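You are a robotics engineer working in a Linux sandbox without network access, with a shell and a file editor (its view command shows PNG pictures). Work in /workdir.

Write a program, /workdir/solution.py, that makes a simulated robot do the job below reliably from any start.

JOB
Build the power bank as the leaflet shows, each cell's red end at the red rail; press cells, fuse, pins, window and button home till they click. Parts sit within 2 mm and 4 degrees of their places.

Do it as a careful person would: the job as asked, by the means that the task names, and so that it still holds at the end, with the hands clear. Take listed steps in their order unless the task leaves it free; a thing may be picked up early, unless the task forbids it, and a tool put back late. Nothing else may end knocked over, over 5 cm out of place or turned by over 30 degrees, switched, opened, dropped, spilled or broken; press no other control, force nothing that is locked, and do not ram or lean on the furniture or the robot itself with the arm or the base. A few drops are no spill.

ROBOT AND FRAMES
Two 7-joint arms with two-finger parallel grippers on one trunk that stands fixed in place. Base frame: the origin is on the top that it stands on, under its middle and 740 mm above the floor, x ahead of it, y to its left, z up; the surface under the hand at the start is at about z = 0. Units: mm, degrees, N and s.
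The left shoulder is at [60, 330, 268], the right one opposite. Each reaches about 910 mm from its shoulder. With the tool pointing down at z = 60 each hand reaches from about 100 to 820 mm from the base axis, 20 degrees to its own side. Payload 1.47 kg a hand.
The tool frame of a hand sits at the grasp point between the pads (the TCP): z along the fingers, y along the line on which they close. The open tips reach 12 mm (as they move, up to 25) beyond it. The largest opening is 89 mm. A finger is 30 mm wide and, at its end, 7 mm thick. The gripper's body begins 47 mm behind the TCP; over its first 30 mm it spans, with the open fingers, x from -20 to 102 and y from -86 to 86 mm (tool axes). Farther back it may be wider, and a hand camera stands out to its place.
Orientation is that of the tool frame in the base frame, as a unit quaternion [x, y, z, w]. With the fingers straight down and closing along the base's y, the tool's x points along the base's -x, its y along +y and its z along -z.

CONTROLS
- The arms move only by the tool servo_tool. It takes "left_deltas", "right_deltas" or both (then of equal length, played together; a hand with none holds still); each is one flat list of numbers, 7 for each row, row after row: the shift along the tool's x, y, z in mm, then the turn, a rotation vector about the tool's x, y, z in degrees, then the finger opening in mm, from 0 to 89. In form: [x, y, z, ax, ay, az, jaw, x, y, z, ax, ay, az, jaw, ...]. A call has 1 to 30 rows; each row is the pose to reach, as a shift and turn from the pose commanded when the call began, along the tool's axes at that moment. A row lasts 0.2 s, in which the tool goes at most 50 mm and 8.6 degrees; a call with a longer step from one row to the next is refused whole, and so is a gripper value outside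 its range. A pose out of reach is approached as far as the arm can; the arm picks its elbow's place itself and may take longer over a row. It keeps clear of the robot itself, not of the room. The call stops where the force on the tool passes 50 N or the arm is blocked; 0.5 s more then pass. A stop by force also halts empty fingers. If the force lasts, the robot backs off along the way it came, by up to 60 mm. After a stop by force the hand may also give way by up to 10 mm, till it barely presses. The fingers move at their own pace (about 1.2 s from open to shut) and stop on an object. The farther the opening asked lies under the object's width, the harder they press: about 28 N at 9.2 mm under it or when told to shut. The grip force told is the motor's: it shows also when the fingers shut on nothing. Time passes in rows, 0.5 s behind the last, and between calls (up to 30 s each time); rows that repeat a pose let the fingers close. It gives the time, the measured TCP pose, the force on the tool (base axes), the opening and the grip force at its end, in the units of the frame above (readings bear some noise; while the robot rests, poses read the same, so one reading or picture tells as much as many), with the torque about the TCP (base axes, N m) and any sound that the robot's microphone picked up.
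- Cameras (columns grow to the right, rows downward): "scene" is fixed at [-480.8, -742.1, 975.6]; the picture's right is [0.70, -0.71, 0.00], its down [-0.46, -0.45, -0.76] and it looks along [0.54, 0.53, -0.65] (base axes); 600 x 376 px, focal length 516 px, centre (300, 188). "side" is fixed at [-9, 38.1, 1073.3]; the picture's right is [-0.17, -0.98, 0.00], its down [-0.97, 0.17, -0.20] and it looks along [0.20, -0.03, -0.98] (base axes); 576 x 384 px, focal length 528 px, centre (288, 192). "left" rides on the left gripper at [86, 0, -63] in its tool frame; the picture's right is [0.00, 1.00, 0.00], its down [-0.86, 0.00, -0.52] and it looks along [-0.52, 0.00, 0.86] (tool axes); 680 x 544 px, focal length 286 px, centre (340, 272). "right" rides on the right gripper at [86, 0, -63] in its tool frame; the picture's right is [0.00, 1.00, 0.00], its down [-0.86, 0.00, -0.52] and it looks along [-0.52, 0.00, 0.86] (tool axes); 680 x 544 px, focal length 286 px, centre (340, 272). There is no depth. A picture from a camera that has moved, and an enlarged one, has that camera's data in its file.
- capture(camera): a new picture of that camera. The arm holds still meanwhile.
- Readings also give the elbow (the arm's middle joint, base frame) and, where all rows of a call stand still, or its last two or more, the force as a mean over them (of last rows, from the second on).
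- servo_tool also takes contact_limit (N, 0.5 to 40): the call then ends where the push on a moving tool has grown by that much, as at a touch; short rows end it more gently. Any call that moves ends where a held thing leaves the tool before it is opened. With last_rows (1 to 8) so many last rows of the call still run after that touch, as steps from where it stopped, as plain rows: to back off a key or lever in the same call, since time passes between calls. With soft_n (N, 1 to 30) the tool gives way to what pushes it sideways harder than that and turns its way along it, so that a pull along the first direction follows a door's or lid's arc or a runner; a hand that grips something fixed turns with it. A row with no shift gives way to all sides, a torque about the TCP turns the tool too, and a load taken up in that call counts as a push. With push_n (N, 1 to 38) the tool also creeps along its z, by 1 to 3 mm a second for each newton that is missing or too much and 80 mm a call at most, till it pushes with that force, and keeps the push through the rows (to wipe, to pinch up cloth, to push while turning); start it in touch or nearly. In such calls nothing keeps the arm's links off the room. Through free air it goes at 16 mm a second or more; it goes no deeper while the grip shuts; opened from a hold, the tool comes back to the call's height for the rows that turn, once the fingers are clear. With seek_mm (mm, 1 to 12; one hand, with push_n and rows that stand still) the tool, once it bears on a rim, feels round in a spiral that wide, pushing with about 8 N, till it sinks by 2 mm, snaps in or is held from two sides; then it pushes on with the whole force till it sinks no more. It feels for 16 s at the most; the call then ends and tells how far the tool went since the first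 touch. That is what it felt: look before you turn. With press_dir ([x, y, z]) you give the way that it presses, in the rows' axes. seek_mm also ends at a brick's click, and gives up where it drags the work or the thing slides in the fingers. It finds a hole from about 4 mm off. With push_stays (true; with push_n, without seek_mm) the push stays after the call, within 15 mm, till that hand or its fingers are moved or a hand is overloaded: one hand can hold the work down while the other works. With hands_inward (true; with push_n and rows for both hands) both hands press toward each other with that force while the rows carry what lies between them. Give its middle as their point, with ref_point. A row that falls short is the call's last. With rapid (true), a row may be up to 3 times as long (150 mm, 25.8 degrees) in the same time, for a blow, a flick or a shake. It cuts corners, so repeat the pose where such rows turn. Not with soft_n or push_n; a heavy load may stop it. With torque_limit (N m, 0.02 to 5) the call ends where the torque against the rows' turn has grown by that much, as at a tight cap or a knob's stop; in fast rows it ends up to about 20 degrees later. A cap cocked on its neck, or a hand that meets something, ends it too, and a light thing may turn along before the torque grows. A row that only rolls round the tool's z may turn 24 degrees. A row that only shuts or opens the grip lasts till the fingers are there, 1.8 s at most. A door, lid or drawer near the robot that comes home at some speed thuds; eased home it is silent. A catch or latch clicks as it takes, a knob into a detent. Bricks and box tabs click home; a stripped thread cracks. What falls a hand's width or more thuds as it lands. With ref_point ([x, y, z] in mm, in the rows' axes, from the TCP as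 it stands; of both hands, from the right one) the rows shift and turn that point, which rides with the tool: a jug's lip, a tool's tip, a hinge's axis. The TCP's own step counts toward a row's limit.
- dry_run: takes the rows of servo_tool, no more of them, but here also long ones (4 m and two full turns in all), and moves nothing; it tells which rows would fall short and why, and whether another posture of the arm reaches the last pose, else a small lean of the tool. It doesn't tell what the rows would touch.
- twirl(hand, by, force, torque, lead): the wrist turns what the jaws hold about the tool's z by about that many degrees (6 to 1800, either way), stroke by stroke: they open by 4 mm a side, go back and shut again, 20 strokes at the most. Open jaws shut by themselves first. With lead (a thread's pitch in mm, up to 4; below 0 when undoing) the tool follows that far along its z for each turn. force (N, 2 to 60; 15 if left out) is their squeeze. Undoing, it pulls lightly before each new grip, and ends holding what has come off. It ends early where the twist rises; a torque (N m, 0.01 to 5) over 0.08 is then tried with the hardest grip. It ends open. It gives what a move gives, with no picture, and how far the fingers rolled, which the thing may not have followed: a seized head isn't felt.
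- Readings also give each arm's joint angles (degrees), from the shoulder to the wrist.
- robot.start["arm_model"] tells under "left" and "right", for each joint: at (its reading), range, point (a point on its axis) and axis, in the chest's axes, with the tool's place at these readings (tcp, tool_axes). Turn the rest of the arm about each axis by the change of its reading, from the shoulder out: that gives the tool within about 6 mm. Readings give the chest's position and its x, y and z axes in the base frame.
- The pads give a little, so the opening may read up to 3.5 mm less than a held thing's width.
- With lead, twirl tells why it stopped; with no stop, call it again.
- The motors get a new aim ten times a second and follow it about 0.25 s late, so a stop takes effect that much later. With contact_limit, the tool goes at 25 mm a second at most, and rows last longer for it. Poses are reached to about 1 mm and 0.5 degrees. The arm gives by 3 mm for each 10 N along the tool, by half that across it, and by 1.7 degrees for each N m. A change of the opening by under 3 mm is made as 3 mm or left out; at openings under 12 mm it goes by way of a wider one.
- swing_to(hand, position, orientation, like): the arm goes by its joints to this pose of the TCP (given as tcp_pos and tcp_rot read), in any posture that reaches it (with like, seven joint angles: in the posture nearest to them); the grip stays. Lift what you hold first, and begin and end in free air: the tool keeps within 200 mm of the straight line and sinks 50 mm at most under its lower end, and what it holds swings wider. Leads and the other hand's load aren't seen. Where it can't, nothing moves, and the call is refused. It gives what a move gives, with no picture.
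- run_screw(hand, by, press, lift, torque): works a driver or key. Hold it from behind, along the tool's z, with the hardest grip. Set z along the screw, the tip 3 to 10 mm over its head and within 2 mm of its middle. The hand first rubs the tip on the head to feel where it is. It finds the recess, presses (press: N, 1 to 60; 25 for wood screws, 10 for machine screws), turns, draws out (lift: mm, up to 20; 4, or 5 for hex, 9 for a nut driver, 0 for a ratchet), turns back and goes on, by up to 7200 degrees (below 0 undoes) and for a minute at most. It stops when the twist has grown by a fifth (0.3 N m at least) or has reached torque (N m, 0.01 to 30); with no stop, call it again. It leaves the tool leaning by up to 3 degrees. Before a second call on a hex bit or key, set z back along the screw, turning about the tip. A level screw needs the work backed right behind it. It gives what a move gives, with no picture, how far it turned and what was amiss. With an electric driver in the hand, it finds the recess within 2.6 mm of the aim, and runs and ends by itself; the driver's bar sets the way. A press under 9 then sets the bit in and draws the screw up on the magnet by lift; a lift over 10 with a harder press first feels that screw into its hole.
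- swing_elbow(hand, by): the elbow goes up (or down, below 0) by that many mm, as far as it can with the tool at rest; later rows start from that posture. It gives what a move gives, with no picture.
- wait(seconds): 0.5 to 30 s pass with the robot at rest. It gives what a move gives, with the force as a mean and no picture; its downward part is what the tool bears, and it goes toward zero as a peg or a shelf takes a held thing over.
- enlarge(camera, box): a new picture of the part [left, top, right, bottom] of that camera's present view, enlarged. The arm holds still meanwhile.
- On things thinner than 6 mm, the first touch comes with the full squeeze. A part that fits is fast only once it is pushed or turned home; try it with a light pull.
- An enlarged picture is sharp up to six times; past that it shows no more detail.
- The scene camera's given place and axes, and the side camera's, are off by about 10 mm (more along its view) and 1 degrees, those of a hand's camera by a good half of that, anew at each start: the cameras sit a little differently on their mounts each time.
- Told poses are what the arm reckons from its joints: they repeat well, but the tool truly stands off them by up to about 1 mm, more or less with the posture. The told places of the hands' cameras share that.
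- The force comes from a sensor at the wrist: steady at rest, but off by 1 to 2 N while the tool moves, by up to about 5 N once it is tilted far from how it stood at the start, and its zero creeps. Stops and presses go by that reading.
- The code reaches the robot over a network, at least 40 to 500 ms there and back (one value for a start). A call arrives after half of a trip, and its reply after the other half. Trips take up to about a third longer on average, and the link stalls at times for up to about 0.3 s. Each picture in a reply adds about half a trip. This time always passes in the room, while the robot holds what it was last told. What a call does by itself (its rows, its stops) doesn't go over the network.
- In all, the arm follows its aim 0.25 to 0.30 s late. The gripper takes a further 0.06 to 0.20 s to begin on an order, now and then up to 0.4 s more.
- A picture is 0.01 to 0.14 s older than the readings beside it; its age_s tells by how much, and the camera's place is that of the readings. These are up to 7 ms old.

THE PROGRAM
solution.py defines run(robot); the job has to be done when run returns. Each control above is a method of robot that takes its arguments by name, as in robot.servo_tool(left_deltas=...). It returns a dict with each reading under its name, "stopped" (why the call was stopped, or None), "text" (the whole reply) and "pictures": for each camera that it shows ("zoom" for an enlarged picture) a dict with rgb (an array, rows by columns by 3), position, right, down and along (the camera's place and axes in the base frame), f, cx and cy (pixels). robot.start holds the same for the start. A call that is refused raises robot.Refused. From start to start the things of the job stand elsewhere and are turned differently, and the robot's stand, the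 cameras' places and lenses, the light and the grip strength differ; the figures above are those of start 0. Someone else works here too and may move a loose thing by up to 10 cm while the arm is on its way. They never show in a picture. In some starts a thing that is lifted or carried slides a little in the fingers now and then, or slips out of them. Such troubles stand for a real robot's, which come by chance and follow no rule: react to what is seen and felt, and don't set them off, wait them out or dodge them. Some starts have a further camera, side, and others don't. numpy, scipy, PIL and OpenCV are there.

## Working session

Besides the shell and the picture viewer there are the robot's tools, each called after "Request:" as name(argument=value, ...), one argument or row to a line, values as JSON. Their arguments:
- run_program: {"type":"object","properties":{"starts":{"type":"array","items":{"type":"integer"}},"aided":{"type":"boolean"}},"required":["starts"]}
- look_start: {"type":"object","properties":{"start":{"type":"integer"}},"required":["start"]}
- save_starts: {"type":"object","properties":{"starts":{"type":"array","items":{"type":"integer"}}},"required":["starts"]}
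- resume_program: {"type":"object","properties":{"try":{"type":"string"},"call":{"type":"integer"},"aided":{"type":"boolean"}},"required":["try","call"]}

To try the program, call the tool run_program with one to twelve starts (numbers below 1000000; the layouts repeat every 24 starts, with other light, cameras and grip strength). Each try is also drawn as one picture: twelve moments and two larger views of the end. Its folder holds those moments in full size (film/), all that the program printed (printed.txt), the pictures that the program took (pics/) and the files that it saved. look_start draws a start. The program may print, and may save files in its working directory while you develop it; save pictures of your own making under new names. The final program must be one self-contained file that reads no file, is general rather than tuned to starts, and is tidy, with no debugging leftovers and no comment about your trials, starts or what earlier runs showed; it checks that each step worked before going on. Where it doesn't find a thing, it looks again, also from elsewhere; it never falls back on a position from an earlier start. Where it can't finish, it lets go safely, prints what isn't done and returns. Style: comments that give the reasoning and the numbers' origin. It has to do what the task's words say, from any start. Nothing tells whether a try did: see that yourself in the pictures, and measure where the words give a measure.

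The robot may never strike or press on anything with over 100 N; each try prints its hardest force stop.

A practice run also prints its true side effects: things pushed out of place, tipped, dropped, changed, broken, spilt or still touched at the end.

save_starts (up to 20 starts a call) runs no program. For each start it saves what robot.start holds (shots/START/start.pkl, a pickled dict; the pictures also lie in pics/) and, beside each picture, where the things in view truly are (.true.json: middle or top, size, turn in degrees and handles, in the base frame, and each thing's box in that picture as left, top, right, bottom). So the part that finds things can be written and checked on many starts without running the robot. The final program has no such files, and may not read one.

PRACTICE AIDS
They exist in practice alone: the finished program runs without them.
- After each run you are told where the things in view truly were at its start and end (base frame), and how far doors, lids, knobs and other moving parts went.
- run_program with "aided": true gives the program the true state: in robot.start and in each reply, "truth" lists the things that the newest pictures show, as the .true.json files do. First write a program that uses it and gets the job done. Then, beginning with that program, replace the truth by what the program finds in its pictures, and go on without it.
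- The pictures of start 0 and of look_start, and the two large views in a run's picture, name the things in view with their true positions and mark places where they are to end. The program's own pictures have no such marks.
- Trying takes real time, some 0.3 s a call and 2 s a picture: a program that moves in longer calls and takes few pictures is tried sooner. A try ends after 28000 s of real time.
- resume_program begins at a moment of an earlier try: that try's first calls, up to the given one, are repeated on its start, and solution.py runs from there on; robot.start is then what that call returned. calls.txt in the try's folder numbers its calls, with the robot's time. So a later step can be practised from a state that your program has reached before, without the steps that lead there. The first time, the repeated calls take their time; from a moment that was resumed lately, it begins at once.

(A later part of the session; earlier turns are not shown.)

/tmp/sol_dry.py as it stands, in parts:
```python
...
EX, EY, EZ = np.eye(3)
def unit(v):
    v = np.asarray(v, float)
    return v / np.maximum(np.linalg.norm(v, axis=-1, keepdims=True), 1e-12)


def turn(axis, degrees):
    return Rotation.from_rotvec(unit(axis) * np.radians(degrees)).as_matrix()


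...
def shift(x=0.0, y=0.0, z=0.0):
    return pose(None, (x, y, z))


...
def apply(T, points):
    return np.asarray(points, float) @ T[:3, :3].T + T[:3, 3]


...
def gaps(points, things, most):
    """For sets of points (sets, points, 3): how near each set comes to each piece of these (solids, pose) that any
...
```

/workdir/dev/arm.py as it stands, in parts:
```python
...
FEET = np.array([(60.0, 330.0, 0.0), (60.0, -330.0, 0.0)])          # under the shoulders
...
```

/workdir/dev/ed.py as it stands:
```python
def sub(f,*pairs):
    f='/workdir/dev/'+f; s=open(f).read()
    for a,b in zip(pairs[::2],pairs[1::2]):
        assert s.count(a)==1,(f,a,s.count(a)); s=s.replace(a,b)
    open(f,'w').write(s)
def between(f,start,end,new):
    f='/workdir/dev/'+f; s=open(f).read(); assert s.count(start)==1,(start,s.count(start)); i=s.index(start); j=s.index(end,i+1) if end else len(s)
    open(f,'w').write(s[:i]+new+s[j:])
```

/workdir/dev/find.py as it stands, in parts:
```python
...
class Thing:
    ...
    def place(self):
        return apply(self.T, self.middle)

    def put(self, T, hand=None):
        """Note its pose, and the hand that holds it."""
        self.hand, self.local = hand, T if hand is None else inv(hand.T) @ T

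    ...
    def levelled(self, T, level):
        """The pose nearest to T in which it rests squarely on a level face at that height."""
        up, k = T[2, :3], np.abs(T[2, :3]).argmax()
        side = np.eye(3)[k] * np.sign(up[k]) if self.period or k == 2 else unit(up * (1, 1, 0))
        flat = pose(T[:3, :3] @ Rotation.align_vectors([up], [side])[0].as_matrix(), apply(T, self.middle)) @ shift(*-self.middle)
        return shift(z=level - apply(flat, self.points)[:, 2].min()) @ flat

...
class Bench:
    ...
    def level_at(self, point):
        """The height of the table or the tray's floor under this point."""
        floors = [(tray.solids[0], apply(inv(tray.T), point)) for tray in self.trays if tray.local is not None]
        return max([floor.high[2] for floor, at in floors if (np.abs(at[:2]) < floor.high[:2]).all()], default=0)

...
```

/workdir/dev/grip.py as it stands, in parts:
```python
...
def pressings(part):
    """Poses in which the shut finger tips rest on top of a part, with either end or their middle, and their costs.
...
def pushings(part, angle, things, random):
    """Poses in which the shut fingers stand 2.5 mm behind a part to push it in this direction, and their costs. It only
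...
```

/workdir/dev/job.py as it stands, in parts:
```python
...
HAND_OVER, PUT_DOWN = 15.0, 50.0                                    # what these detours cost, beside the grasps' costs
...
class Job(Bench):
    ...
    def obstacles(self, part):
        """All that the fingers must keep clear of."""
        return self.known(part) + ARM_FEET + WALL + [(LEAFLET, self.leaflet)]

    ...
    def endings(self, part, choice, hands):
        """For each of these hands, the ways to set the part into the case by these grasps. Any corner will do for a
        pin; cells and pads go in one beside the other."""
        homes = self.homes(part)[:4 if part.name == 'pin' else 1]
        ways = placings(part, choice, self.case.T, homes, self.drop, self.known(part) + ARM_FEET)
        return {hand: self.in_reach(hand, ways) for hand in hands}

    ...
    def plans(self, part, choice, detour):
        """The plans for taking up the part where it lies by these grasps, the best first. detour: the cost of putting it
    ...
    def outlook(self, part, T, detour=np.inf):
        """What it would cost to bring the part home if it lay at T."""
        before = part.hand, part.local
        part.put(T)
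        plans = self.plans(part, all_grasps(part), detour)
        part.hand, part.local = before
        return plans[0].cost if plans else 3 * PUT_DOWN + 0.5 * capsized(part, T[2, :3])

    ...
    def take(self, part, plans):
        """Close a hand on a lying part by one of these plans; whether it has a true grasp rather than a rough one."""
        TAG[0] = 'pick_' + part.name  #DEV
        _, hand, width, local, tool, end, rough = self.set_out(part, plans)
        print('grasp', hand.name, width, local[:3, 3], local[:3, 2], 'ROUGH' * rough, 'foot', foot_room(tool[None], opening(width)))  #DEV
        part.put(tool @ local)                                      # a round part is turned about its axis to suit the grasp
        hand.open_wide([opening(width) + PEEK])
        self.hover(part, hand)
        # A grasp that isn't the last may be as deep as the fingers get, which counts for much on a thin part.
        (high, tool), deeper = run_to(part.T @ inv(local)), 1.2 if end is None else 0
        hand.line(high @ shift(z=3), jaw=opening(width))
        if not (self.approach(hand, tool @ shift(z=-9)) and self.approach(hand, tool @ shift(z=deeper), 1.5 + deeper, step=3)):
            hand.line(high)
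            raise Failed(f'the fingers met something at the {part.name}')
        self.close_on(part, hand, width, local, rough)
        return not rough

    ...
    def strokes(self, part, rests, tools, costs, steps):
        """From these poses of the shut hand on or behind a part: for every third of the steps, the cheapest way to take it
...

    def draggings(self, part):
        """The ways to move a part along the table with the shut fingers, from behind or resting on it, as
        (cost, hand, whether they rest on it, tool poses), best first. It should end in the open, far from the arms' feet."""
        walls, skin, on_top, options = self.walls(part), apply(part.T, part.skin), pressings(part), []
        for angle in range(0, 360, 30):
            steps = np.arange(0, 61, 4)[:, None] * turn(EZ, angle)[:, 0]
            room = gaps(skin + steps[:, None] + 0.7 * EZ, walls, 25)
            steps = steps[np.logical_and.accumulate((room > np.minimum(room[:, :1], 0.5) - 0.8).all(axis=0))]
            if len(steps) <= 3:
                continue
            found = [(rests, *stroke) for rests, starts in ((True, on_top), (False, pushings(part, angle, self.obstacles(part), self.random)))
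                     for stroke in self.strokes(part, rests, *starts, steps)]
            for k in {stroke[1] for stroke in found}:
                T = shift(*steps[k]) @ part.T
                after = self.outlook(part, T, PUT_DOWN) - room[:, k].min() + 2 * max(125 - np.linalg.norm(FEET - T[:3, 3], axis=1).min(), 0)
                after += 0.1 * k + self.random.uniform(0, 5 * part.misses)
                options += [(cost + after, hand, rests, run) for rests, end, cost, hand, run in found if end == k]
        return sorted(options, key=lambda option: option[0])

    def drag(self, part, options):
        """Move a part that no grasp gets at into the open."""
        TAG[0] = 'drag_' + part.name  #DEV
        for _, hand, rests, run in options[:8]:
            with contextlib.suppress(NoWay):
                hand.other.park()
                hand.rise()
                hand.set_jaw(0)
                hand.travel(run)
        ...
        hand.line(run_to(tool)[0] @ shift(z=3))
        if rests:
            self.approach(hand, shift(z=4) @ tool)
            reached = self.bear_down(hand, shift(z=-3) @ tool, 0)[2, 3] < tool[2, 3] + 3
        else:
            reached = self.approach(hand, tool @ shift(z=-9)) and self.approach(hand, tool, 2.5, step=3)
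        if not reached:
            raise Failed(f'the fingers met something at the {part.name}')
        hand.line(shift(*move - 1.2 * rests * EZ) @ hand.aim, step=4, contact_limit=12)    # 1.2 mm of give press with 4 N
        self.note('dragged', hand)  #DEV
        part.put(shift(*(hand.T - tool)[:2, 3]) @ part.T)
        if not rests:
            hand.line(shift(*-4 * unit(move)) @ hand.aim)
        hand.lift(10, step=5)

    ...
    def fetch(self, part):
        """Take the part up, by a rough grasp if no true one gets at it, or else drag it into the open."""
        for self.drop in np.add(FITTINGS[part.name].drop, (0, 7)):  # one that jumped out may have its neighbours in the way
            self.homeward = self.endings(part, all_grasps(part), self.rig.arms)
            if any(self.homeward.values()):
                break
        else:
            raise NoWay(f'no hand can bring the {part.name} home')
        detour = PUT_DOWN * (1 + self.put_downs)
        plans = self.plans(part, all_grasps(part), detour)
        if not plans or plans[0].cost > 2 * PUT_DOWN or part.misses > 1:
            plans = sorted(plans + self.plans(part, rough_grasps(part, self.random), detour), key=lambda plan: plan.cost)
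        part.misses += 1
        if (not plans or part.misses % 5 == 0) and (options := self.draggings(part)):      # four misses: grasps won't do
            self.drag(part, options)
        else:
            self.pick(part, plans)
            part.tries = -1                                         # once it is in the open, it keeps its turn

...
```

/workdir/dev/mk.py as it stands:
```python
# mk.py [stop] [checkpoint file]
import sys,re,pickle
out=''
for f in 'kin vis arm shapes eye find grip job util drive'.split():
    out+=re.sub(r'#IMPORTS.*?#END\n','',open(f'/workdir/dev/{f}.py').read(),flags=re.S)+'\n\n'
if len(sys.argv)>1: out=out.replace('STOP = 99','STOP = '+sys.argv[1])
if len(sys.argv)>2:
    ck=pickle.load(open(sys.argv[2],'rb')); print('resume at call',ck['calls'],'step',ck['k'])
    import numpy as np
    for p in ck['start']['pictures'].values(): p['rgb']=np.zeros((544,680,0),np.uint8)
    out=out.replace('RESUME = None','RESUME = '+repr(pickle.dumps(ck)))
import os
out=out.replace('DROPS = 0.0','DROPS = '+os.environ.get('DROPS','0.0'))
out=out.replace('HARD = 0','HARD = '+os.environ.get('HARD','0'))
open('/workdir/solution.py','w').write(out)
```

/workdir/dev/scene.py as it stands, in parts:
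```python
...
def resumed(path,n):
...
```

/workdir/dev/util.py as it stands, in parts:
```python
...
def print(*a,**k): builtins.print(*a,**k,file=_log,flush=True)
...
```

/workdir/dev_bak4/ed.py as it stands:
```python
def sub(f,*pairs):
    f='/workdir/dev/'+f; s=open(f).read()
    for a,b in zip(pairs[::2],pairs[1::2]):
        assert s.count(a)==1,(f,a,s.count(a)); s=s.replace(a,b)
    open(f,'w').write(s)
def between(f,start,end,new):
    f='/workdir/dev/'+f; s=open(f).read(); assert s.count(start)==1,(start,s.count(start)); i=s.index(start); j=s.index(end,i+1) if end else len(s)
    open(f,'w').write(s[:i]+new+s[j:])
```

```bash
cd /workdir/dev; cat find.py; cat eye.py
```

```text
#IMPORTS
from eye import *
#END

UP, DOWN = (0, 0, 1), (0, 0, -1)
FLANKS = [(1, 0, 0), (-1, 0, 0), (0, 1, 0), (0, -1, 0)]


def resting(up):
    """The orientation of a thing that turns this side of it up."""
    return frame(EX if abs(unit(up)[0]) < 0.9 else EY, up)[:3, :3].T


class Thing:
    """A thing on the table or in a hand. It is found by cues: a colour, the least and most length and the least
    width of its patch, and that patch's middle on the thing. ups: the sides that it may turn up. period: the turn about
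    its z axis after which it looks the same; 0 if it is round. levels: how high its lowest point may lie."""

    def __init__(self, name, solids, cues, ups=(UP,), period=360, levels=(0, 4)):
        self.name, self.solids, self.cues, self.ups, self.period, self.levels = name, solids, cues, ups, period, levels
        self.points = np.vstack([s.points for s in solids])
        self.middle = (self.points.min(axis=0) + self.points.max(axis=0)) / 2
        self.radius = np.linalg.norm(self.points - self.middle, axis=1).max()
        self.skin = np.vstack([np.linspace(*ends, int(np.linalg.norm(ends[1] - ends[0]) / 3) + 2) for s in solids for ends in s.ends])
        self.big = self.radius > 100
        self.hand = self.local = None
        self.last = None                                            # where it was when it was lost
        self.tries = self.misses = 0                                # how often it was its turn, and how often a grasp failed
        self.clicked = False

    @property
    def T(self):
        return self.local if self.hand is None else self.hand.T @ self.local

    @property
    def place(self):
        return apply(self.T, self.middle)

    def put(self, T, hand=None):
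        """Note its pose, and the hand that holds it."""
        self.hand, self.local = hand, T if hand is None else inv(hand.T) @ T

    def lose(self):
        self.last = self.place + (self.hand.overrun if self.hand else 0)
        self.hand = self.local = None

    def leeway(self, height=0.7):
        return stiffness((10, 10, height), (0.1, 0.1, 10) if self.big else (4, 4, 10) if self.radius > 25 else 12)

    def levelled(self, T, level):
        """The pose nearest to T in which it rests squarely on a level face at that height."""
        up, k = T[2, :3], np.abs(T[2, :3]).argmax()
        side = np.eye(3)[k] * np.sign(up[k]) if self.period or k == 2 else unit(up * (1, 1, 0))
        flat = pose(T[:3, :3] @ Rotation.align_vectors([up], [side])[0].as_matrix(), apply(T, self.middle)) @ shift(*-self.middle)
        return shift(z=level - apply(flat, self.points)[:, 2].min()) @ flat

    def judge(self, T, pics, prior, known, reaches=(3, 2, 1.2, 0.8, 0.5)):
        """The pose near T that close pictures show, as (merit, pose). The merit counts sharp edges and right colours alike."""
        T, share = fit(self.solids, T, pics, prior, reaches, known)
        return (share + agreement(pics, self.solids, T, blur=0.6, screens=known)[0]) / 2, T

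    def locate(self, pics, spot, point, known, radius, angle=None):
        """Its best pose with that spot of it within radius of the point, as (agreement, pose). angle: that of its sides."""
        found = []
        for up in self.ups:
            period = (self.period or 1) if up in (UP, DOWN) else 360
            yaws = np.arange(0, period, min(20, 280 / self.radius))
            if angle is not None:
                yaws = [angle + a + d for a in range(0, period, 90) for d in (-2, 0, 2)]
            poses = [pose(turn(EZ, yaw) @ resting(up), point) @ shift(*-np.asarray(spot, float)) for yaw in yaws]
            poses = [shift(z=-apply(T, self.points)[:, 2].min()) @ T for T in poses]
            found += match(self.solids, poses, pics, lattice(radius, max(1.5, radius / 6), self.levels), max(1.6, radius / 8))[:1]
        best = max(score for score, _ in found)
        poses = [fit(self.solids, T, pics, self.leeway(), screens=known)[0] for score, T in found if score > max(0.15, 0.7 * best)]
        return max([(agreement(pics, self.solids, T, blur=0.6, screens=known)[0], T) for T in poses] or [(0, None)], key=lambda f: f[0])

    def perches(self, pics, place, reach, known, step):
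        """The spots within reach of this place at which the middle of its body may lie after a fall: a little above the
        table or what stands on it, and where every picture shows one of its colours."""
        sky, ground = np.r_[place[:2], 5000], place * (1, 1, 0) + lattice(reach, step)
        below = 5000 * (1 - np.minimum(depth_to(known, sky, ground - sky), 1))
        side, body = int(np.sqrt(len(below))), np.sort(self.solids[0].high - self.solids[0].low) / 2
        beside = cv2.dilate(below.reshape(side, side), np.ones((2 * int(0.7 * self.radius / step) + 1,) * 2)).ravel()
        spots = ground[:, None] + (below[:, None] + np.arange(body[0] - step * (0.5 + 3 * self.big), 30, step))[..., None] * EZ
        fits = spots[..., 2] < np.minimum(beside, below + 15)[:, None] + min(body[2], body[0] + 8) + step
        tints = {s.colour for s in self.solids if s.colour in COLOURS} | ({'white'} if self.name == 'torch' else set())
        for pic in pics:
            fits &= np.max([sample(pic.like(tint), pic.project(spots)) for tint in tints], axis=0) > 0.3
        return spots[fits][np.argsort(np.linalg.norm((spots[fits] - place)[:, :2], axis=1))[:6000]]

    def tumbled(self, pics, place, reach, known, random):
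        """Rough poses at which these close pictures may show it if it lies on any side, askew, or on top of other things."""
        step, body = np.clip(self.radius / 9, 2, 4), self.solids[0].middle
        spots = self.perches(pics, place, reach, known, step)
        if not len(spots):
            return []
        middle, found = np.median(spots, axis=0), []
        ups = self.ups if self.radius > 50 else {*self.ups, UP, DOWN, *FLANKS}         # long flat things land as they were held
        turns = [Rotation.from_rotvec(askew * random.normal(0, min(0.3, 7 / self.radius), 3)).as_matrix() @ turn(EZ, yaw) @ resting(up)
                 for up in ups for yaw in np.arange(0, 360, min(20, 400 / self.radius)) for askew in (0, 1)]
        poses = [pose(R, middle) @ shift(*-body) for R in turns if np.ptp(self.points @ R[2]) < 50]        # long things don't stand
        scores = np.array([agreement(pics, self.solids, T, spots - middle, 0.8 * step).astype(np.float32) for T in poses])
        for _ in range(6):                                          # look-alikes may lie near, so several places get their turn
            near = np.linalg.norm(spots - spots[scores.max(axis=0).argmax()], axis=1) < 4 * step
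            for k in np.argsort(-scores[:, near].max(axis=1))[:4]:
                T = shift(*spots[near][scores[k, near].argmax()] - middle) @ poses[k]
                for size in (step, step, step / 2, step / 2):
                    pivot, angle = shift(*apply(T, body)), min(5, 90 / self.radius) * size
                    nearby = [pivot @ spin(axis, a) @ inv(pivot) @ T for axis in np.eye(3) for a in (-angle, angle)]
                    T = match(self.solids, [T, *nearby], pics, size * lattice(1, 0.5, (-1, 0, 1)), 0.8 * size)[0][1]
                found.append(T)
            scores[:, near] = 0
        return found

    def candidates(self, pics, known):
        """Poses at which the pictures may show this thing, as (agreement, pose)."""
        found = []
        for colour, shortest, longest, thin, spot in self.cues:
            alike = [(solids, T) for solids, T in known if solids not in (LID_TRAY, PARTS_TRAY) and any(s.colour == colour for s in solids)]
            height, tried = np.mean(self.levels) + (spot[2] if self.big else 7), []
            for middle, length, angle in patches(pics, colour, height, alike, thin):
                if shortest < length < longest and all(np.linalg.norm(middle - p) > 6 for p in tried):
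                    tried.append(middle)
                    long = self.radius > 50
                    found.append(self.locate(best_views(pics, middle), spot, middle, known, 15 if long else 7.5, angle if long else None))
        return found


def best_views(pics, point, n=3):
    """The pictures that show this point, the steepest first."""
    showing = [pic for pic in pics if pic.inside(pic.project(point)) and np.isinf(depth_to(pic.screens, pic.eye, np.array([point - pic.eye]))[0])]
    return sorted(showing or pics, key=lambda pic: -unit(pic.eye - point)[2])[:n]


def all_things():
    """The things, in the order in which they are looked for: what is found explains its patches away."""
    rolling = [UP, (0, 1, 0.35), (0, 1, 0), (0, 1, -0.35), DOWN]
    return ([Thing('case', CASE, [('red', 70, 160, 1, (-16.5, 35.4, 18)), ('grey', 170, 250, 21, (0, 0, 12))], levels=(0,)),
             Thing('parts tray', PARTS_TRAY, [('blue', 200, 300, 3, (0, 0, 4))], levels=(0,)),
             Thing('lid tray', LID_TRAY, [('blue', 200, 300, 3, (0, 0, 4))], levels=(0,)),
             Thing('lid', LID, [('grey', 150, 240, 21, (0, 0, 18))])]
            + [Thing('pad', PAD, [('white', 100, 160, 7, (0, 0, 5))], period=180, levels=(0, 4, 11)) for _ in range(2)]
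            + [Thing('cell', CELL, [('red', 10, 45, 3, (0, 0, 27))], [(0, 1, -0.17), (0, 1, 0), (0, 1, 0.17)], 0, (0, 5)) for _ in range(6)]
            + [Thing('pin', PIN, [('orange', 8, 45, 5, (0, 0, 6))], rolling, 0) for _ in range(4)]
            + [Thing('button', BUTTON, [('red', 8, 30, 5, (0, 0, 4))], rolling, 0),
               Thing('torch', TORCH, [('yellow', 8, 30, 1, (0, 6.5, 14))]),
               Thing('fuse', FUSE, [('yellow', 8, 35, 3, (0, 0, 6))], [UP, (0, 1, 0), DOWN, (1, 0, 0)], 180, (0, 4, 5.6)),
               Thing('board', BOARD, [('black', 8, 50, 5, (0, 0, 13)), ('pcb', 15, 50, 1, (0, 3, 8))]),
               Thing('window', WINDOW, [('black', 10, 35, 7, (0, 0, 6)), ('glass', 10, 35, 7, (0, 0, 6))], period=90, levels=(0, 4, 6))])


GOOD = 0.6                                                          # the merit of a part that is plainly at the pose tried
SURE = 0.4                                                          # things agree by 0.5 to 0.9, look-alikes by less
SPOTS = (('right', (260, -300)), ('left', (240, -20)), ('left', (260, 170)), ('left', (250, 340)))     # these cover the table


class Bench:
    """The robot, and what it knows of the things on the table."""

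    def __init__(self, robot):
        self.rig = Rig(robot, Hand)
        self.things = all_things()
        self.case, *self.trays, self.lid = self.things[:4]
        self.leaflet, self.leaflet_score = shift(420, -90), 0.0
        self.doubts = []                                            # (name, place) where a closer look has not borne a find out
        self.random = np.random.default_rng(2)

    def known(self, *but):
        return [(thing.solids, thing.T) for thing in self.things if thing.local is not None and thing not in but]

    def over_case(self, points, margin=0.0):
        """Whether any of these points is over the case."""
        return self.case.local is not None and (np.abs(apply(inv(self.case.T), points)[..., :2]) < np.add((104, 41), margin)).all(axis=-1).any()

    def covered(self):
        """Whether the lid, though not fitted, has fallen on the case or may have."""
        lid = self.lid
        if lid.local is None:
            return lid.last is not None and self.over_case(lid.last, 60)
        return lid in self.things and self.over_case(apply(lid.T, lid.skin), -3)

    def level_at(self, point):
        """The height of the table or the tray's floor under this point."""
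        floors = [(tray.solids[0], apply(inv(tray.T), point)) for tray in self.trays if tray.local is not None]
        return max([floor.high[2] for floor, at in floors if (np.abs(at[:2]) < floor.high[:2]).all()], default=0)

    def overlook(self, hand, spot, stray=0.0):
        """A panorama of the table round this spot, from a viewpoint that strays by about so many mm."""
        point = np.array([*(spot + self.random.normal(0, stray, 2)), 0])
        yaws = self.random.permutation(12)[:4 if stray else 12] * 30
        hand.go_to_any([hand.facing(point, 270, yaw, tilt, 0.1) for yaw in yaws for tilt in (15, 25)])
        return hand.panorama()

    def calibrate(self):
        """Find each camera's place on its hand, by its own fingers and by the case seen from all round."""
        hands = self.rig.right, self.rig.left
        for hand in hands:
            hand.find_fingers()
        for stray in (0, 30, 60, 60):
            self.search([self.overlook(hands[0], (220, -80), stray)], [self.case])
            if self.case.T is not None:
                break
        else:
            raise Failed('the case is nowhere to be seen')
        for hand in hands:
            pics = []
            for yaw in range(0, 360, 90):
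                with contextlib.suppress(NoWay):
                    hand.go_to_any([hand.facing(self.case.T[:3, 3], 190, yaw + d, tilt) for d in (-30, 0, 30) for tilt in (-10, 0, 10)])
                    pics.append(hand.picture(apply(self.case.T, self.case.points * 1.1)))
            self.case.put(hand.calibrate(self.case.T, pics))

    def possible(self, thing, T):
        """Whether a thing can be there: not inside another or the table, nor in the leaflet, which shows pictures of them all."""
        place = apply(T, thing.middle)
        x, y, _ = apply(inv(self.leaflet), place)
        if x > 0 and abs(y) < 210 + 0.3 * x or place[2] < -2:
            return False
        if thing.big:
            return thing not in self.trays or all(t.local is None or np.linalg.norm(place - t.place) > 60 for t in self.trays)
        return gaps(apply(T, [[thing.solids[0].middle]]), self.known(thing, *self.trays) + ARM_FEET, 5).min() > 0.8

    def doubted(self, thing, T):
        """How often a thing of this kind was sought in vain at that pose."""
        return sum(name == thing.name and np.linalg.norm(apply(T, thing.middle) - place) < 12 for name, place in self.doubts)

    def find_leaflet(self, pics):
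        """Place the leaflet by its white lower edge. It stands across the back of the table, turned by up to 6 degrees."""
        poses = [shift(420, -90) @ spin(EZ, a) for a in np.arange(-7, 7.1, 0.5)]
        shifts = np.array([(x, y, 0) for x in np.arange(-30, 31, 1.5) for y in range(-135, 136, 3)])
        score, T = match(LEAFLET_FOOT, poses, pics, shifts, 1.5)[0]
        print('leaflet', round(score, 2), T[:2, 3])  #DEV
        if score > self.leaflet_score:
            self.leaflet, self.leaflet_score = T, score

    def search(self, pics, things, wanted=None):
        """Look in the pictures for those of these things that are lost; harder for those of the wanted name."""
        for name in dict.fromkeys(thing.name for thing in things if thing.local is None):
            lost = [thing for thing in things if thing.name == name and thing.local is None]
            found = [(score, T) for score, T in lost[0].candidates(pics, self.known()) if T is not None]
            for score, T in sorted(((score - 0.12 * self.doubted(lost[0], T), T) for score, T in found), key=lambda f: -f[0]):
                if lost and score > SURE * (0.7 if lost[0] in self.trays or name == wanted else 1) and self.possible(lost[0], T):
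                    print('found', name, round(score, 2), apply(T, lost[0].middle))  #DEV
                    lost.pop().put(T)
                    continue
                print('  not', name, round(score, 2), T is not None and T[:3, 3]) if score > 0.3 else 0  #DEV

    def survey(self, stray=0.0, wanted=None):
        """Look over the whole table: forget what is no longer at its place, and find what is lost."""
        TAG[0] = 'sur'  #DEV
        pics = []
        for name, spot in SPOTS:
            for hand in sorted(self.rig.arms, key=lambda hand: hand.name != name):
                with contextlib.suppress(NoWay):
                    pics.append(self.overlook(hand, spot, stray))
                    break
        if self.leaflet_score < SURE:
            self.find_leaflet(pics)
        for thing in self.things:
            if thing.local is not None and not (thing is self.case and self.covered()):
                views = best_views(pics, thing.place)
                T = fit(thing.solids, thing.T, views, thing.leeway(), screens=self.known(thing))[0]
                if agreement(views, thing.solids, T, blur=0.6, screens=self.known(thing))[0] < 0.75 * SURE:
                    print('gone', thing.name, thing.place)  #DEV
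                    thing.lose()
        self.search(pics, self.things, wanted)

    def close_ups(self, place, reach):
        """Two close pictures of what lies within reach of this place, from sides at least 30 degrees apart."""
        hands, pics = sorted(self.rig.arms, key=lambda hand: hand.chain.side * (-170 - place[1])), []
        for hand, ranges in [(hand, ranges) for hand in hands for ranges in ((130, 160), (200, 250))]:
            views = [hand.facing(place, far + reach, yaw, tilt, 0.1) for yaw in range(0, 360, 30)
                     for far, tilt in ((ranges[0], 0), (ranges[0], 25), (ranges[1], 45), (ranges[1], -15))]
            with contextlib.suppress(NoWay):
                while len(pics) < 2:
                    hand.go_to_any([T for T in views if all(unit((T @ hand.mount)[:3, 3] - place) @ unit(pic.eye - place) < 0.86 for pic in pics)])
                    pics.append(hand.picture(around(place[None], reach)))
        if not pics:
            raise NoWay('no camera gets there')
        return pics

    def loosely(self, part, T, pics):
        """The part's pose near T in these close pictures, free in height and tilt, as (merit, pose). It loses merit where
        it would sink into something or hang in the air."""
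        known = self.known(part)
        merit, T = part.judge(T, pics, part.leeway(2), known)
        skin = apply(T, part.skin)
        off = abs(min(skin[:, 2].min(), gaps(skin[None], known, 6).min()))
        return merit - 0.1 * (len(pics) < 2) - np.clip(0.04 * (off - 1), 0, 0.12), T

    def fallen(self, part, pics, place, reach):
        """The best pose, as (merit, pose), of a part that may lie anyhow within reach of this place."""
        dump(self, part, pics, place, reach)  #DEV
        found = [self.loosely(part, T, pics) for T in part.tumbled(pics, place, reach, self.known(part), self.random)]
        print('fallen', part.name, place, [(round(float(m), 2), apply(T, part.middle).round().tolist(), self.possible(part, T)) for m, T in sorted(found, key=lambda f: -f[0])[:4]], pics[0].name[:4])  #DEV
        return max([f for f in found if self.possible(part, f[1])] + [(0, None)], key=lambda f: f[0])

    def settle(self, part, starts, pics):
        """The part's best pose in these close pictures, from these rough ones, as (merit, pose). Pictures tell the height
        and the tilt far less well than the rest, so a pose in which it rests flat on a known level has a head start."""
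        known, found = self.known(part), [self.loosely(part, T, pics) for T in starts]
        free = max(found, key=lambda f: f[0])[1]
        on_tray = self.level_at(apply(free, part.middle)) > 0
        for level in [level for level in part.levels if (level > 0) == on_tray]:
            poses = [part.levelled(T, level) for T in (free, starts[0])]
            for T in (*poses, match(part.solids, poses, pics, lattice(5, 1), 1.2, known)[0][1]):
                merit, T = part.judge(T, pics, stiffness((5, 5, 0.15), (0.05, 0.05, 5)), known)
                found.append((merit + 0.05, T))
        print('settle', part.name, len(pics), [round(f[0], 2) for f in found])  #DEV
        return max(found, key=lambda f: f[0])

    def refit(self, part, pics, place, reach):
        """Set right the other things that these close pictures of a place show."""
        for thing in self.things:
            if thing is self.case and self.covered():
                continue
            if thing is not part and thing.local is not None and np.linalg.norm(thing.place - place) < reach + thing.radius:
                T, share = fit(thing.solids, thing.T, pics, stiffness((2, 2, 0.5), (0.05, 0.05, 0.5) if thing.big else 5), screens=self.known(thing))
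                if share > 0.3:
                    thing.put(T)

    def inspect(self, part):
        """Look at a part closely, and set it and its neighbours right."""
        TAG[0] = 'look_' + part.name  #DEV
        place, reach = part.place, max(part.radius + 10, 42)
        pics = self.close_ups(place, reach)
        anew = None if part.radius > 50 else part.locate(pics, part.middle, place, self.known(part), 9)[1]
        merit, T = self.settle(part, [T for T in (part.T, anew) if T is not None], pics)
        if merit < GOOD + 0.1 and part is not self.case:
            merit, T = max((merit, T), self.fallen(part, pics, place, 25), key=lambda f: f[0])
        print('inspect', part.name, round(merit, 2), place, apply(T, part.middle), 'up', T[2, :3])  #DEV
        if merit < (SURE if self.doubted(part, part.T) else GOOD):
            self.doubts.append((part.name, place))
            part.lose()
            raise Failed(f'the {part.name} is not where it was')
        part.put(T)
        self.refit(part, pics, place, reach)

    def hunt(self, part, place, reach=70):
        """Look closely for a lost part round this place; whether it is there."""
        TAG[0] = 'hunt_' + part.name  #DEV
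        place = np.r_[place[:2], 15]
        pics = self.close_ups(place, reach + 0.7 * part.radius)
        self.refit(part, pics, place, reach)
        merit, T = self.fallen(part, pics, place, reach)
        if T is not None and merit - 0.12 * self.doubted(part, T) > SURE + 0.1:
            part.put(T)
        return part.local is not None
#IMPORTS
from shapes import *
#END

BEFORE_WALL = {'left': (459, 369, 272), 'right': (305, -572, 329)}
ON_TABLE = stiffness((10, 10, 0.3), (0.02, 0.02, 10))


def told_camera(shot):
    axes = np.array([shot['right'], shot['down'], shot['along']]).T
    return pose(Rotation.from_matrix(axes).as_matrix(), shot['position'])


class Hand(Arm):
    """An arm with its camera."""

    def __init__(self, rig, name):
        super().__init__(rig, name)
        self.lens = rig.robot.start['pictures'][name]
        self.told_mount = self.mount = inv(self.T) @ told_camera(self.lens)
        self.finger_pictures = []

    def develop(self, shot):
        # the camera's axes are told with more digits than the tool's quaternion
        tool = pose((told_camera(shot) @ inv(self.told_mount))[:3, :3], self.T[:3, 3])
        screens = [(fingers(round(hand.gap, 1)), T) for hand, T in ((self, tool), (self.other, self.other.T))]
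        pic = Picture(shot, tool @ self.mount, screens)
        pic.tool = tool
        keep(self, shot, pic)  #DEV
        return pic

    def enlarged(self, box):
        return self.rig.call('enlarge', camera=self.name, box=[int(round(v)) for v in box])['pictures']['zoom']

    def picture(self, points=None):
        """A picture of the whole view, or enlarged (up to six times) to just hold these points."""
        if points is None:
            return self.develop(self.rig.call('capture', camera=self.name)['pictures'][self.name])
        size = np.array(self.lens['rgb'].shape[1::-1])
        c = apply(inv(self.T @ self.mount), points)
        pixels = np.clip((self.lens['cx'], self.lens['cy']) + self.lens['f'] * c[:, :2] / np.maximum(c[:, 2:], 1), 0, size)
        low, high = pixels.min(axis=0), pixels.max(axis=0)
        half = size / 2 * np.clip(((high - low) / size).max(), 1 / 6, 1)
        middle = np.clip((low + high) / 2, half, size - half)
        return self.develop(self.enlarged([*(middle - half), *(middle + half)]))

    def panorama(self):
        """The whole view at twice the detail, from four enlarged quarters."""
        h, w = self.lens['rgb'].shape[:2]
        tiles = [[self.enlarged([u, v, u + w / 2, v + h / 2]) for u in (0, w / 2)] for v in (0, h / 2)]
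        return self.develop({**tiles[0][0], 'rgb': np.vstack([np.hstack([tile['rgb'] for tile in row]) for row in tiles])})

    def facing(self, point, far, yaw, tilt, above=0.2):
        """The tool pose from which the camera sees the point from that far, above the fingers in its picture."""
        axes = down(yaw, tilt)
        return pose(axes, np.asarray(point, float) - axes @ apply(self.mount, far * unit((0, -above, 1))))

    def go_to_any(self, poses):
        """Go to the one of these poses that is easiest to reach."""
        self.other.park()
        self.rise()
        self.open_wide()
        _, run, _ = self.postures([[T] for T in poses], tries=8, floor=CLUTTER_TOP)
        self.travel_any([[poses[k]] for k in dict.fromkeys(run)][:3])

    def find_fingers(self):
        """Place the camera by the two finger tips, seen against the bare wall ahead."""
        self.other.park()
        self.travel([pose(down(0, -38), BEFORE_WALL[self.name])])
        for jaw in (89, 20):
            self.set_jaw(jaw)
            solids = fingers(round(self.gap, 1))
            if jaw == 89:
                pic = self.picture()
                pic.screens = []
                cube = np.array([(x, y, z) for x, y, _ in lattice(14, 2) for z in range(-14, 15, 2)]) @ pic.tool[:3, :3].T
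                T = match(solids, [pic.tool], [pic], cube, blur=1.5)[0][1]
                self.mount = inv(T) @ pic.T
            tips = [s.points for s in solids[1::4]]
            for points in tips if jaw == 89 else [np.vstack(tips)]:
                pic = self.picture(apply(self.T, np.vstack([points + d for d in (-6, 6)])))
                pic.screens, pic.solids = [], solids
                self.finger_pictures.append(pic)
        self.calibrate()

    def calibrate(self, case=None, pics=()):
        """Fit the camera's place on the hand to the finger pictures and, with the case's pose, to pictures of the case."""
        case = first = np.eye(4) if case is None else case
        prior = np.zeros((12, 12))
        prior[:6, :6], prior[6:, 6:] = stiffness(8, 0.7), ON_TABLE                # the cameras sit off by about that much
        views = self.finger_pictures + list(pics)
        slack = np.zeros((len(views), 6))
        for reach in (3, 2, 1.5, 1, 0.7, 0.7):
            terms = []
            for pic, own in zip(views, slack):
                pic.T = pic.tool @ self.mount
                on_case = pic in pics
                T = moved(case, own) if on_case else pic.tool
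                A, offset, weight, _ = edge_terms(pic, CASE if on_case else pic.solids, T, reach)
                R = pic.T[:3, :3]
                by_mount = -A @ np.block([[R, np.cross(R.T, T[:3, 3] - pic.eye).T], [np.zeros((3, 3)), R]])
                terms.append((np.hstack([by_mount, A * on_case]), A * on_case, offset, weight))
            drift = np.r_[offset_of(inv(self.told_mount) @ self.mount, np.eye(4)), offset_of(case, first)]
            step, own = solve_edges(terms, prior, drift, slack, reach / 2)
            self.mount, case, slack = self.mount @ moved(np.eye(4), step[:6]), moved(case, step[6:]), slack + own
        for pic in views:
            pic.T = pic.tool @ self.mount
        print(self.name, 'mount', (self.mount - self.told_mount)[:3, 3], np.degrees(drift[3:6]), 'slack', slack[:, :3].std(0))  #DEV
        return case
```

```bash
cd /workdir/dev; cat > /tmp/e.py <<'EOF'
from ed import *
between('job.py','    def draggings(self, part):','    def drag(self, part, options):','''    def draggings(self, part):
        """The ways to move a part along the table with the shut fingers, from behind or resting on it, as
        (cost, hand, whether they rest on it, tool poses), best first. It should end in the open, and never go toward an
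        arm's foot or the side wall beside it: the corner between those is out of all reach."""
        walls, skin, on_top, options = self.walls(part), apply(part.T, part.skin), pressings(part), []
        foot = FEET[int(part.place[1] < 0)]
        for angle in range(0, 360, 30):
            steps = np.arange(0, 37, 4)[:, None] * turn(EZ, angle)[:, 0]
            if np.linalg.norm(part.place - foot) < 140 and (unit(steps[1]) @ unit(part.place - foot) < -0.2 or (part.place + steps[-1])[1] > 385):
                continue
            room = gaps(skin + steps[:, None] + 0.7 * EZ, walls, 25)
            steps = steps[np.logical_and.accumulate((room > np.minimum(room[:, :1], 0.5) - 0.8).all(axis=0))]
            if len(steps) <= 3:
                continue
            found = [(rests, *stroke) for rests, starts in ((True, on_top), (False, pushings(part, angle, self.obstacles(part), self.random)))
                     for stroke in self.strokes(part, rests, *starts, steps)]
            for k in {stroke[1] for stroke in found}:
                T = shift(*steps[k]) @ part.T
                after = self.outlook(part, T, PUT_DOWN) - room[:, k].min() + 2 * max(125 - np.linalg.norm(foot - T[:3, 3]), 0)
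                after += 0.3 * np.linalg.norm(T[:2, 3] - (300, 100)) + 0.1 * k + self.random.uniform(0, 5 * part.misses)
                options += [(cost + after, hand, rests, run) for rests, end, cost, hand, run in found if end == k]
        return sorted(options, key=lambda option: option[0])

''')
sub('job.py',"hand.aim, step=4, contact_limit=12) ","hand.aim, step=2.5, contact_limit=12) ")
EOF
PYTHONPATH=. python3 /tmp/e.py; cat scene.py; cat > /tmp/t4.py <<'EOF'
import sys,time,glob; sys.path.insert(0,'/workdir/dev')
from scene import *
for run,n,at in (('038_start48',0,(140,375,0)),('038_start54',6,(142,379,0)),('038_start51',3,(150,297,0)),('038_start37',13,(130,257,0))):
    if str(n) not in sys.argv: continue
    g,s=resumed(f'/workdir/runs/{run}/ck0.pkl',n); p=min((t for t in s.things if t.name=='pin' and t.local is not None),key=lambda t:np.linalg.norm(t.place-at))
    p.put(p.levelled(p.T,s.level_at(p.place)))
    print(run,p.place,p.T[:3,2].round(2)); s.drop=4
    s.homeward=s.endings(p,g['all_grasps'](p),s.rig.arms); t=time.time()
    pl=s.plans(p,g['all_grasps'](p),50); print('true',[round(x.cost) for x in pl[:4]])
    pl=s.plans(p,g['rough_grasps'](p,s.random),50); print('rough',[(round(x.cost),x.width) for x in pl[:4]])
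    for c,h,rests,run in s.draggings(p)[:8]:
        print('  ',round(c),h.name,rests,run[1][:3,3],'z',run[1][:3,2].round(2).tolist(),'y',run[1][:3,1].round(2).tolist(),'move',(run[2]-run[1])[:3,3], 'tip-part',apply(run[1],(0,0,24))-p.place, 'foot',g['foot_room'](np.array(run),0))
    print(round(time.time()-t))
import resource; print(resource.getrusage(0).ru_maxrss//1000)
EOF
cd /workdir; python3 dev/mk.py; export OMP_NUM_THREADS=1 OPENBLAS_NUM_THREADS=1; (timeout 500 python3 /tmp/t4.py 0 3 > /tmp/o1.txt 2>&1 &) ; timeout 500 python3 /tmp/t4.py 6 13; sleep 5; cat /tmp/o1.txt
```

```text
# scene(n): a Job on the fake robot with layout n's found things
import sys,os; sys.path.insert(0,'/workdir/dev')
from fake import *
def scene(n):
    d=f'/tmp/dry/s{n}'; os.makedirs(d,exist_ok=True); os.chdir(d)
    g={}; exec(compile(open('/workdir/solution.py').read(),'/workdir/solution.py','exec'),g)
    s=g['Job'](Fake(n)); s.leaflet=pickle.load(open(f'/workdir/dev/found/leaf{n}.pkl','rb'))
    for t,(name,T) in zip(s.things,pickle.load(open(f'/workdir/dev/found/{n}.pkl','rb'))):
        low=apply(T,t.points)[:,2].min(); t.put(T)
        if 'tray' in name or name=='case': t.put(t.levelled(T,0)); continue
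        on=np.isfinite(g['depth_to']([(x.solids,x.T) for x in s.trays],t.place+100*EZ,-EZ[None])[0])
        lv=min([l for l in t.levels if (l>0)==on] or t.levels,key=lambda l:abs(l-low))
        if name=='pad': lv=11
        F=t.levelled(T,lv)
        if angle_between(F,T)>(8 if name in('pin','button') else 12): F=shift(z=max(0,-low))@T
        t.put(F)
    for h in s.rig.arms: h.park()
    return g,s
def resumed(path,n):
    ck=pickle.load(open(path,'rb')); d=f'/tmp/dry/s{n}'; os.makedirs(d,exist_ok=True); os.chdir(d)
    g={}; exec(compile(open('/workdir/solution.py').read(),'/workdir/solution.py','exec'),g)
    s=g['Job'](Fake(n)); s.leaflet,s.leaflet_score=ck['leaflet']
    for h in s.rig.arms: h.mount,h.told_mount=ck['hands'][h.name]['mount'],ck['hands'][h.name]['told_mount']
    for name,x in ck['seats']: s.seat(next(t for t in s.things if t.name==name),x)
    rest=list(s.things)
    for name,T in ck['things']: t=next(t for t in rest if t.name==name); rest.remove(t); t.put(T)
    for h in s.rig.arms: h.park()
    return g,s
038_start54 [141.15 380.01   6.81] [-0.62 -0.78 -0.  ]
true []
rough []
   203 left False [140.8  396.6   28.74] z [-0.73, 0.17, -0.66] y [0.51, 0.78, -0.37] move [ 33.77 -19.5    0.  ] tip-part [-17.91  20.55   6.05] foot [44.02  0.83 21.93]
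   253 left False [141.08 391.78  35.11] z [-0.75, 0.06, -0.66] y [-0.63, -0.36, 0.69] move [39.  0.  0.] tip-part [-18.05  13.24  12.46] foot [40.44  2.85 31.  ]
   281 left False [141.08 391.78  35.11] z [-0.75, 0.06, -0.66] y [-0.63, -0.36, 0.69] move [27.  0.  0.] tip-part [-18.05  13.24  12.46] foot [40.44  2.85 21.51]
   291 left False [140.8  396.6   28.74] z [-0.73, 0.17, -0.66] y [0.51, 0.78, -0.37] move [ 23.38 -13.5    0.  ] tip-part [-17.91  20.55   6.05] foot [44.02  0.83 16.48]
   300 right False [146.26 386.7   33.69] z [-0.48, 0.37, -0.8] y [0.65, -0.46, -0.6] move [ 19.5  -33.77   0.  ] tip-part [-6.39 15.56  7.77] foot [17.9   5.97  8.  ]
   300 left False [143.29 401.34  30.91] z [-0.64, 0.0, -0.77] y [-0.77, 0.02, 0.64] move [ 19.5  -33.77   0.  ] tip-part [-13.14  21.4    5.59] foot [41.81 13.32  7.99]
   314 right False [146.26 386.7   33.69] z [-0.48, 0.37, -0.8] y [0.65, -0.46, -0.6] move [ 13.5  -23.38   0.  ] tip-part [-6.39 15.56  7.77] foot [17.9   5.97  5.93]
   315 left False [143.29 401.34  30.91] z [-0.64, 0.0, -0.77] y [-0.77, 0.02, 0.64] move [ 13.5  -23.38   0.  ] tip-part [-13.14  21.4    5.59] foot [41.81 13.32  7.66]
7
038_start37 [128.19 257.04   6.83] [-0.27  0.96  0.  ]
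true []
rough []
   175 right False [136.17 260.25  34.8 ] z [0.29, 0.6, -0.74] y [-0.11, -0.75, -0.65] move [-19.5  -33.77   0.  ] tip-part [15.05 17.67 10.17] foot [29.81  5.   26.01]
   177 left False [136.17 260.25  34.8 ] z [0.29, 0.6, -0.74] y [-0.11, -0.75, -0.65] move [-19.5  -33.77   0.  ] tip-part [15.05 17.67 10.17] foot [29.81  5.   26.01]
   181 right False [136.17 260.25  34.8 ] z [0.29, 0.6, -0.74] y [-0.11, -0.75, -0.65] move [-13.5  -23.38   0.  ] tip-part [15.05 17.67 10.17] foot [29.81  5.   19.04]
   183 left False [136.17 260.25  34.8 ] z [0.29, 0.6, -0.74] y [-0.11, -0.75, -0.65] move [-13.5  -23.38   0.  ] tip-part [15.05 17.67 10.17] foot [29.81  5.   19.04]
   211 right False [141.13 268.73  33.93] z [-0.19, 0.65, -0.74] y [-0.34, 0.67, 0.67] move [  0. -39.   0.] tip-part [ 8.41 27.18  9.33] foot [40.2   1.97 30.87]
   211 left False [141.13 268.73  33.93] z [-0.19, 0.65, -0.74] y [-0.34, 0.67, 0.67] move [  0. -39.   0.] tip-part [ 8.41 27.18  9.33] foot [40.2   1.97 30.87]
   222 right False [136.17 260.25  34.8 ] z [0.29, 0.6, -0.74] y [-0.11, -0.75, -0.65] move [ -7.5  -12.99   0.  ] tip-part [15.05 17.67 10.17] foot [29.81  5.   13.02]
   224 left False [136.17 260.25  34.8 ] z [0.29, 0.6, -0.74] y [-0.11, -0.75, -0.65] move [ -7.5  -12.99   0.  ] tip-part [15.05 17.67 10.17] foot [29.81  5.   13.02]
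8
230
```

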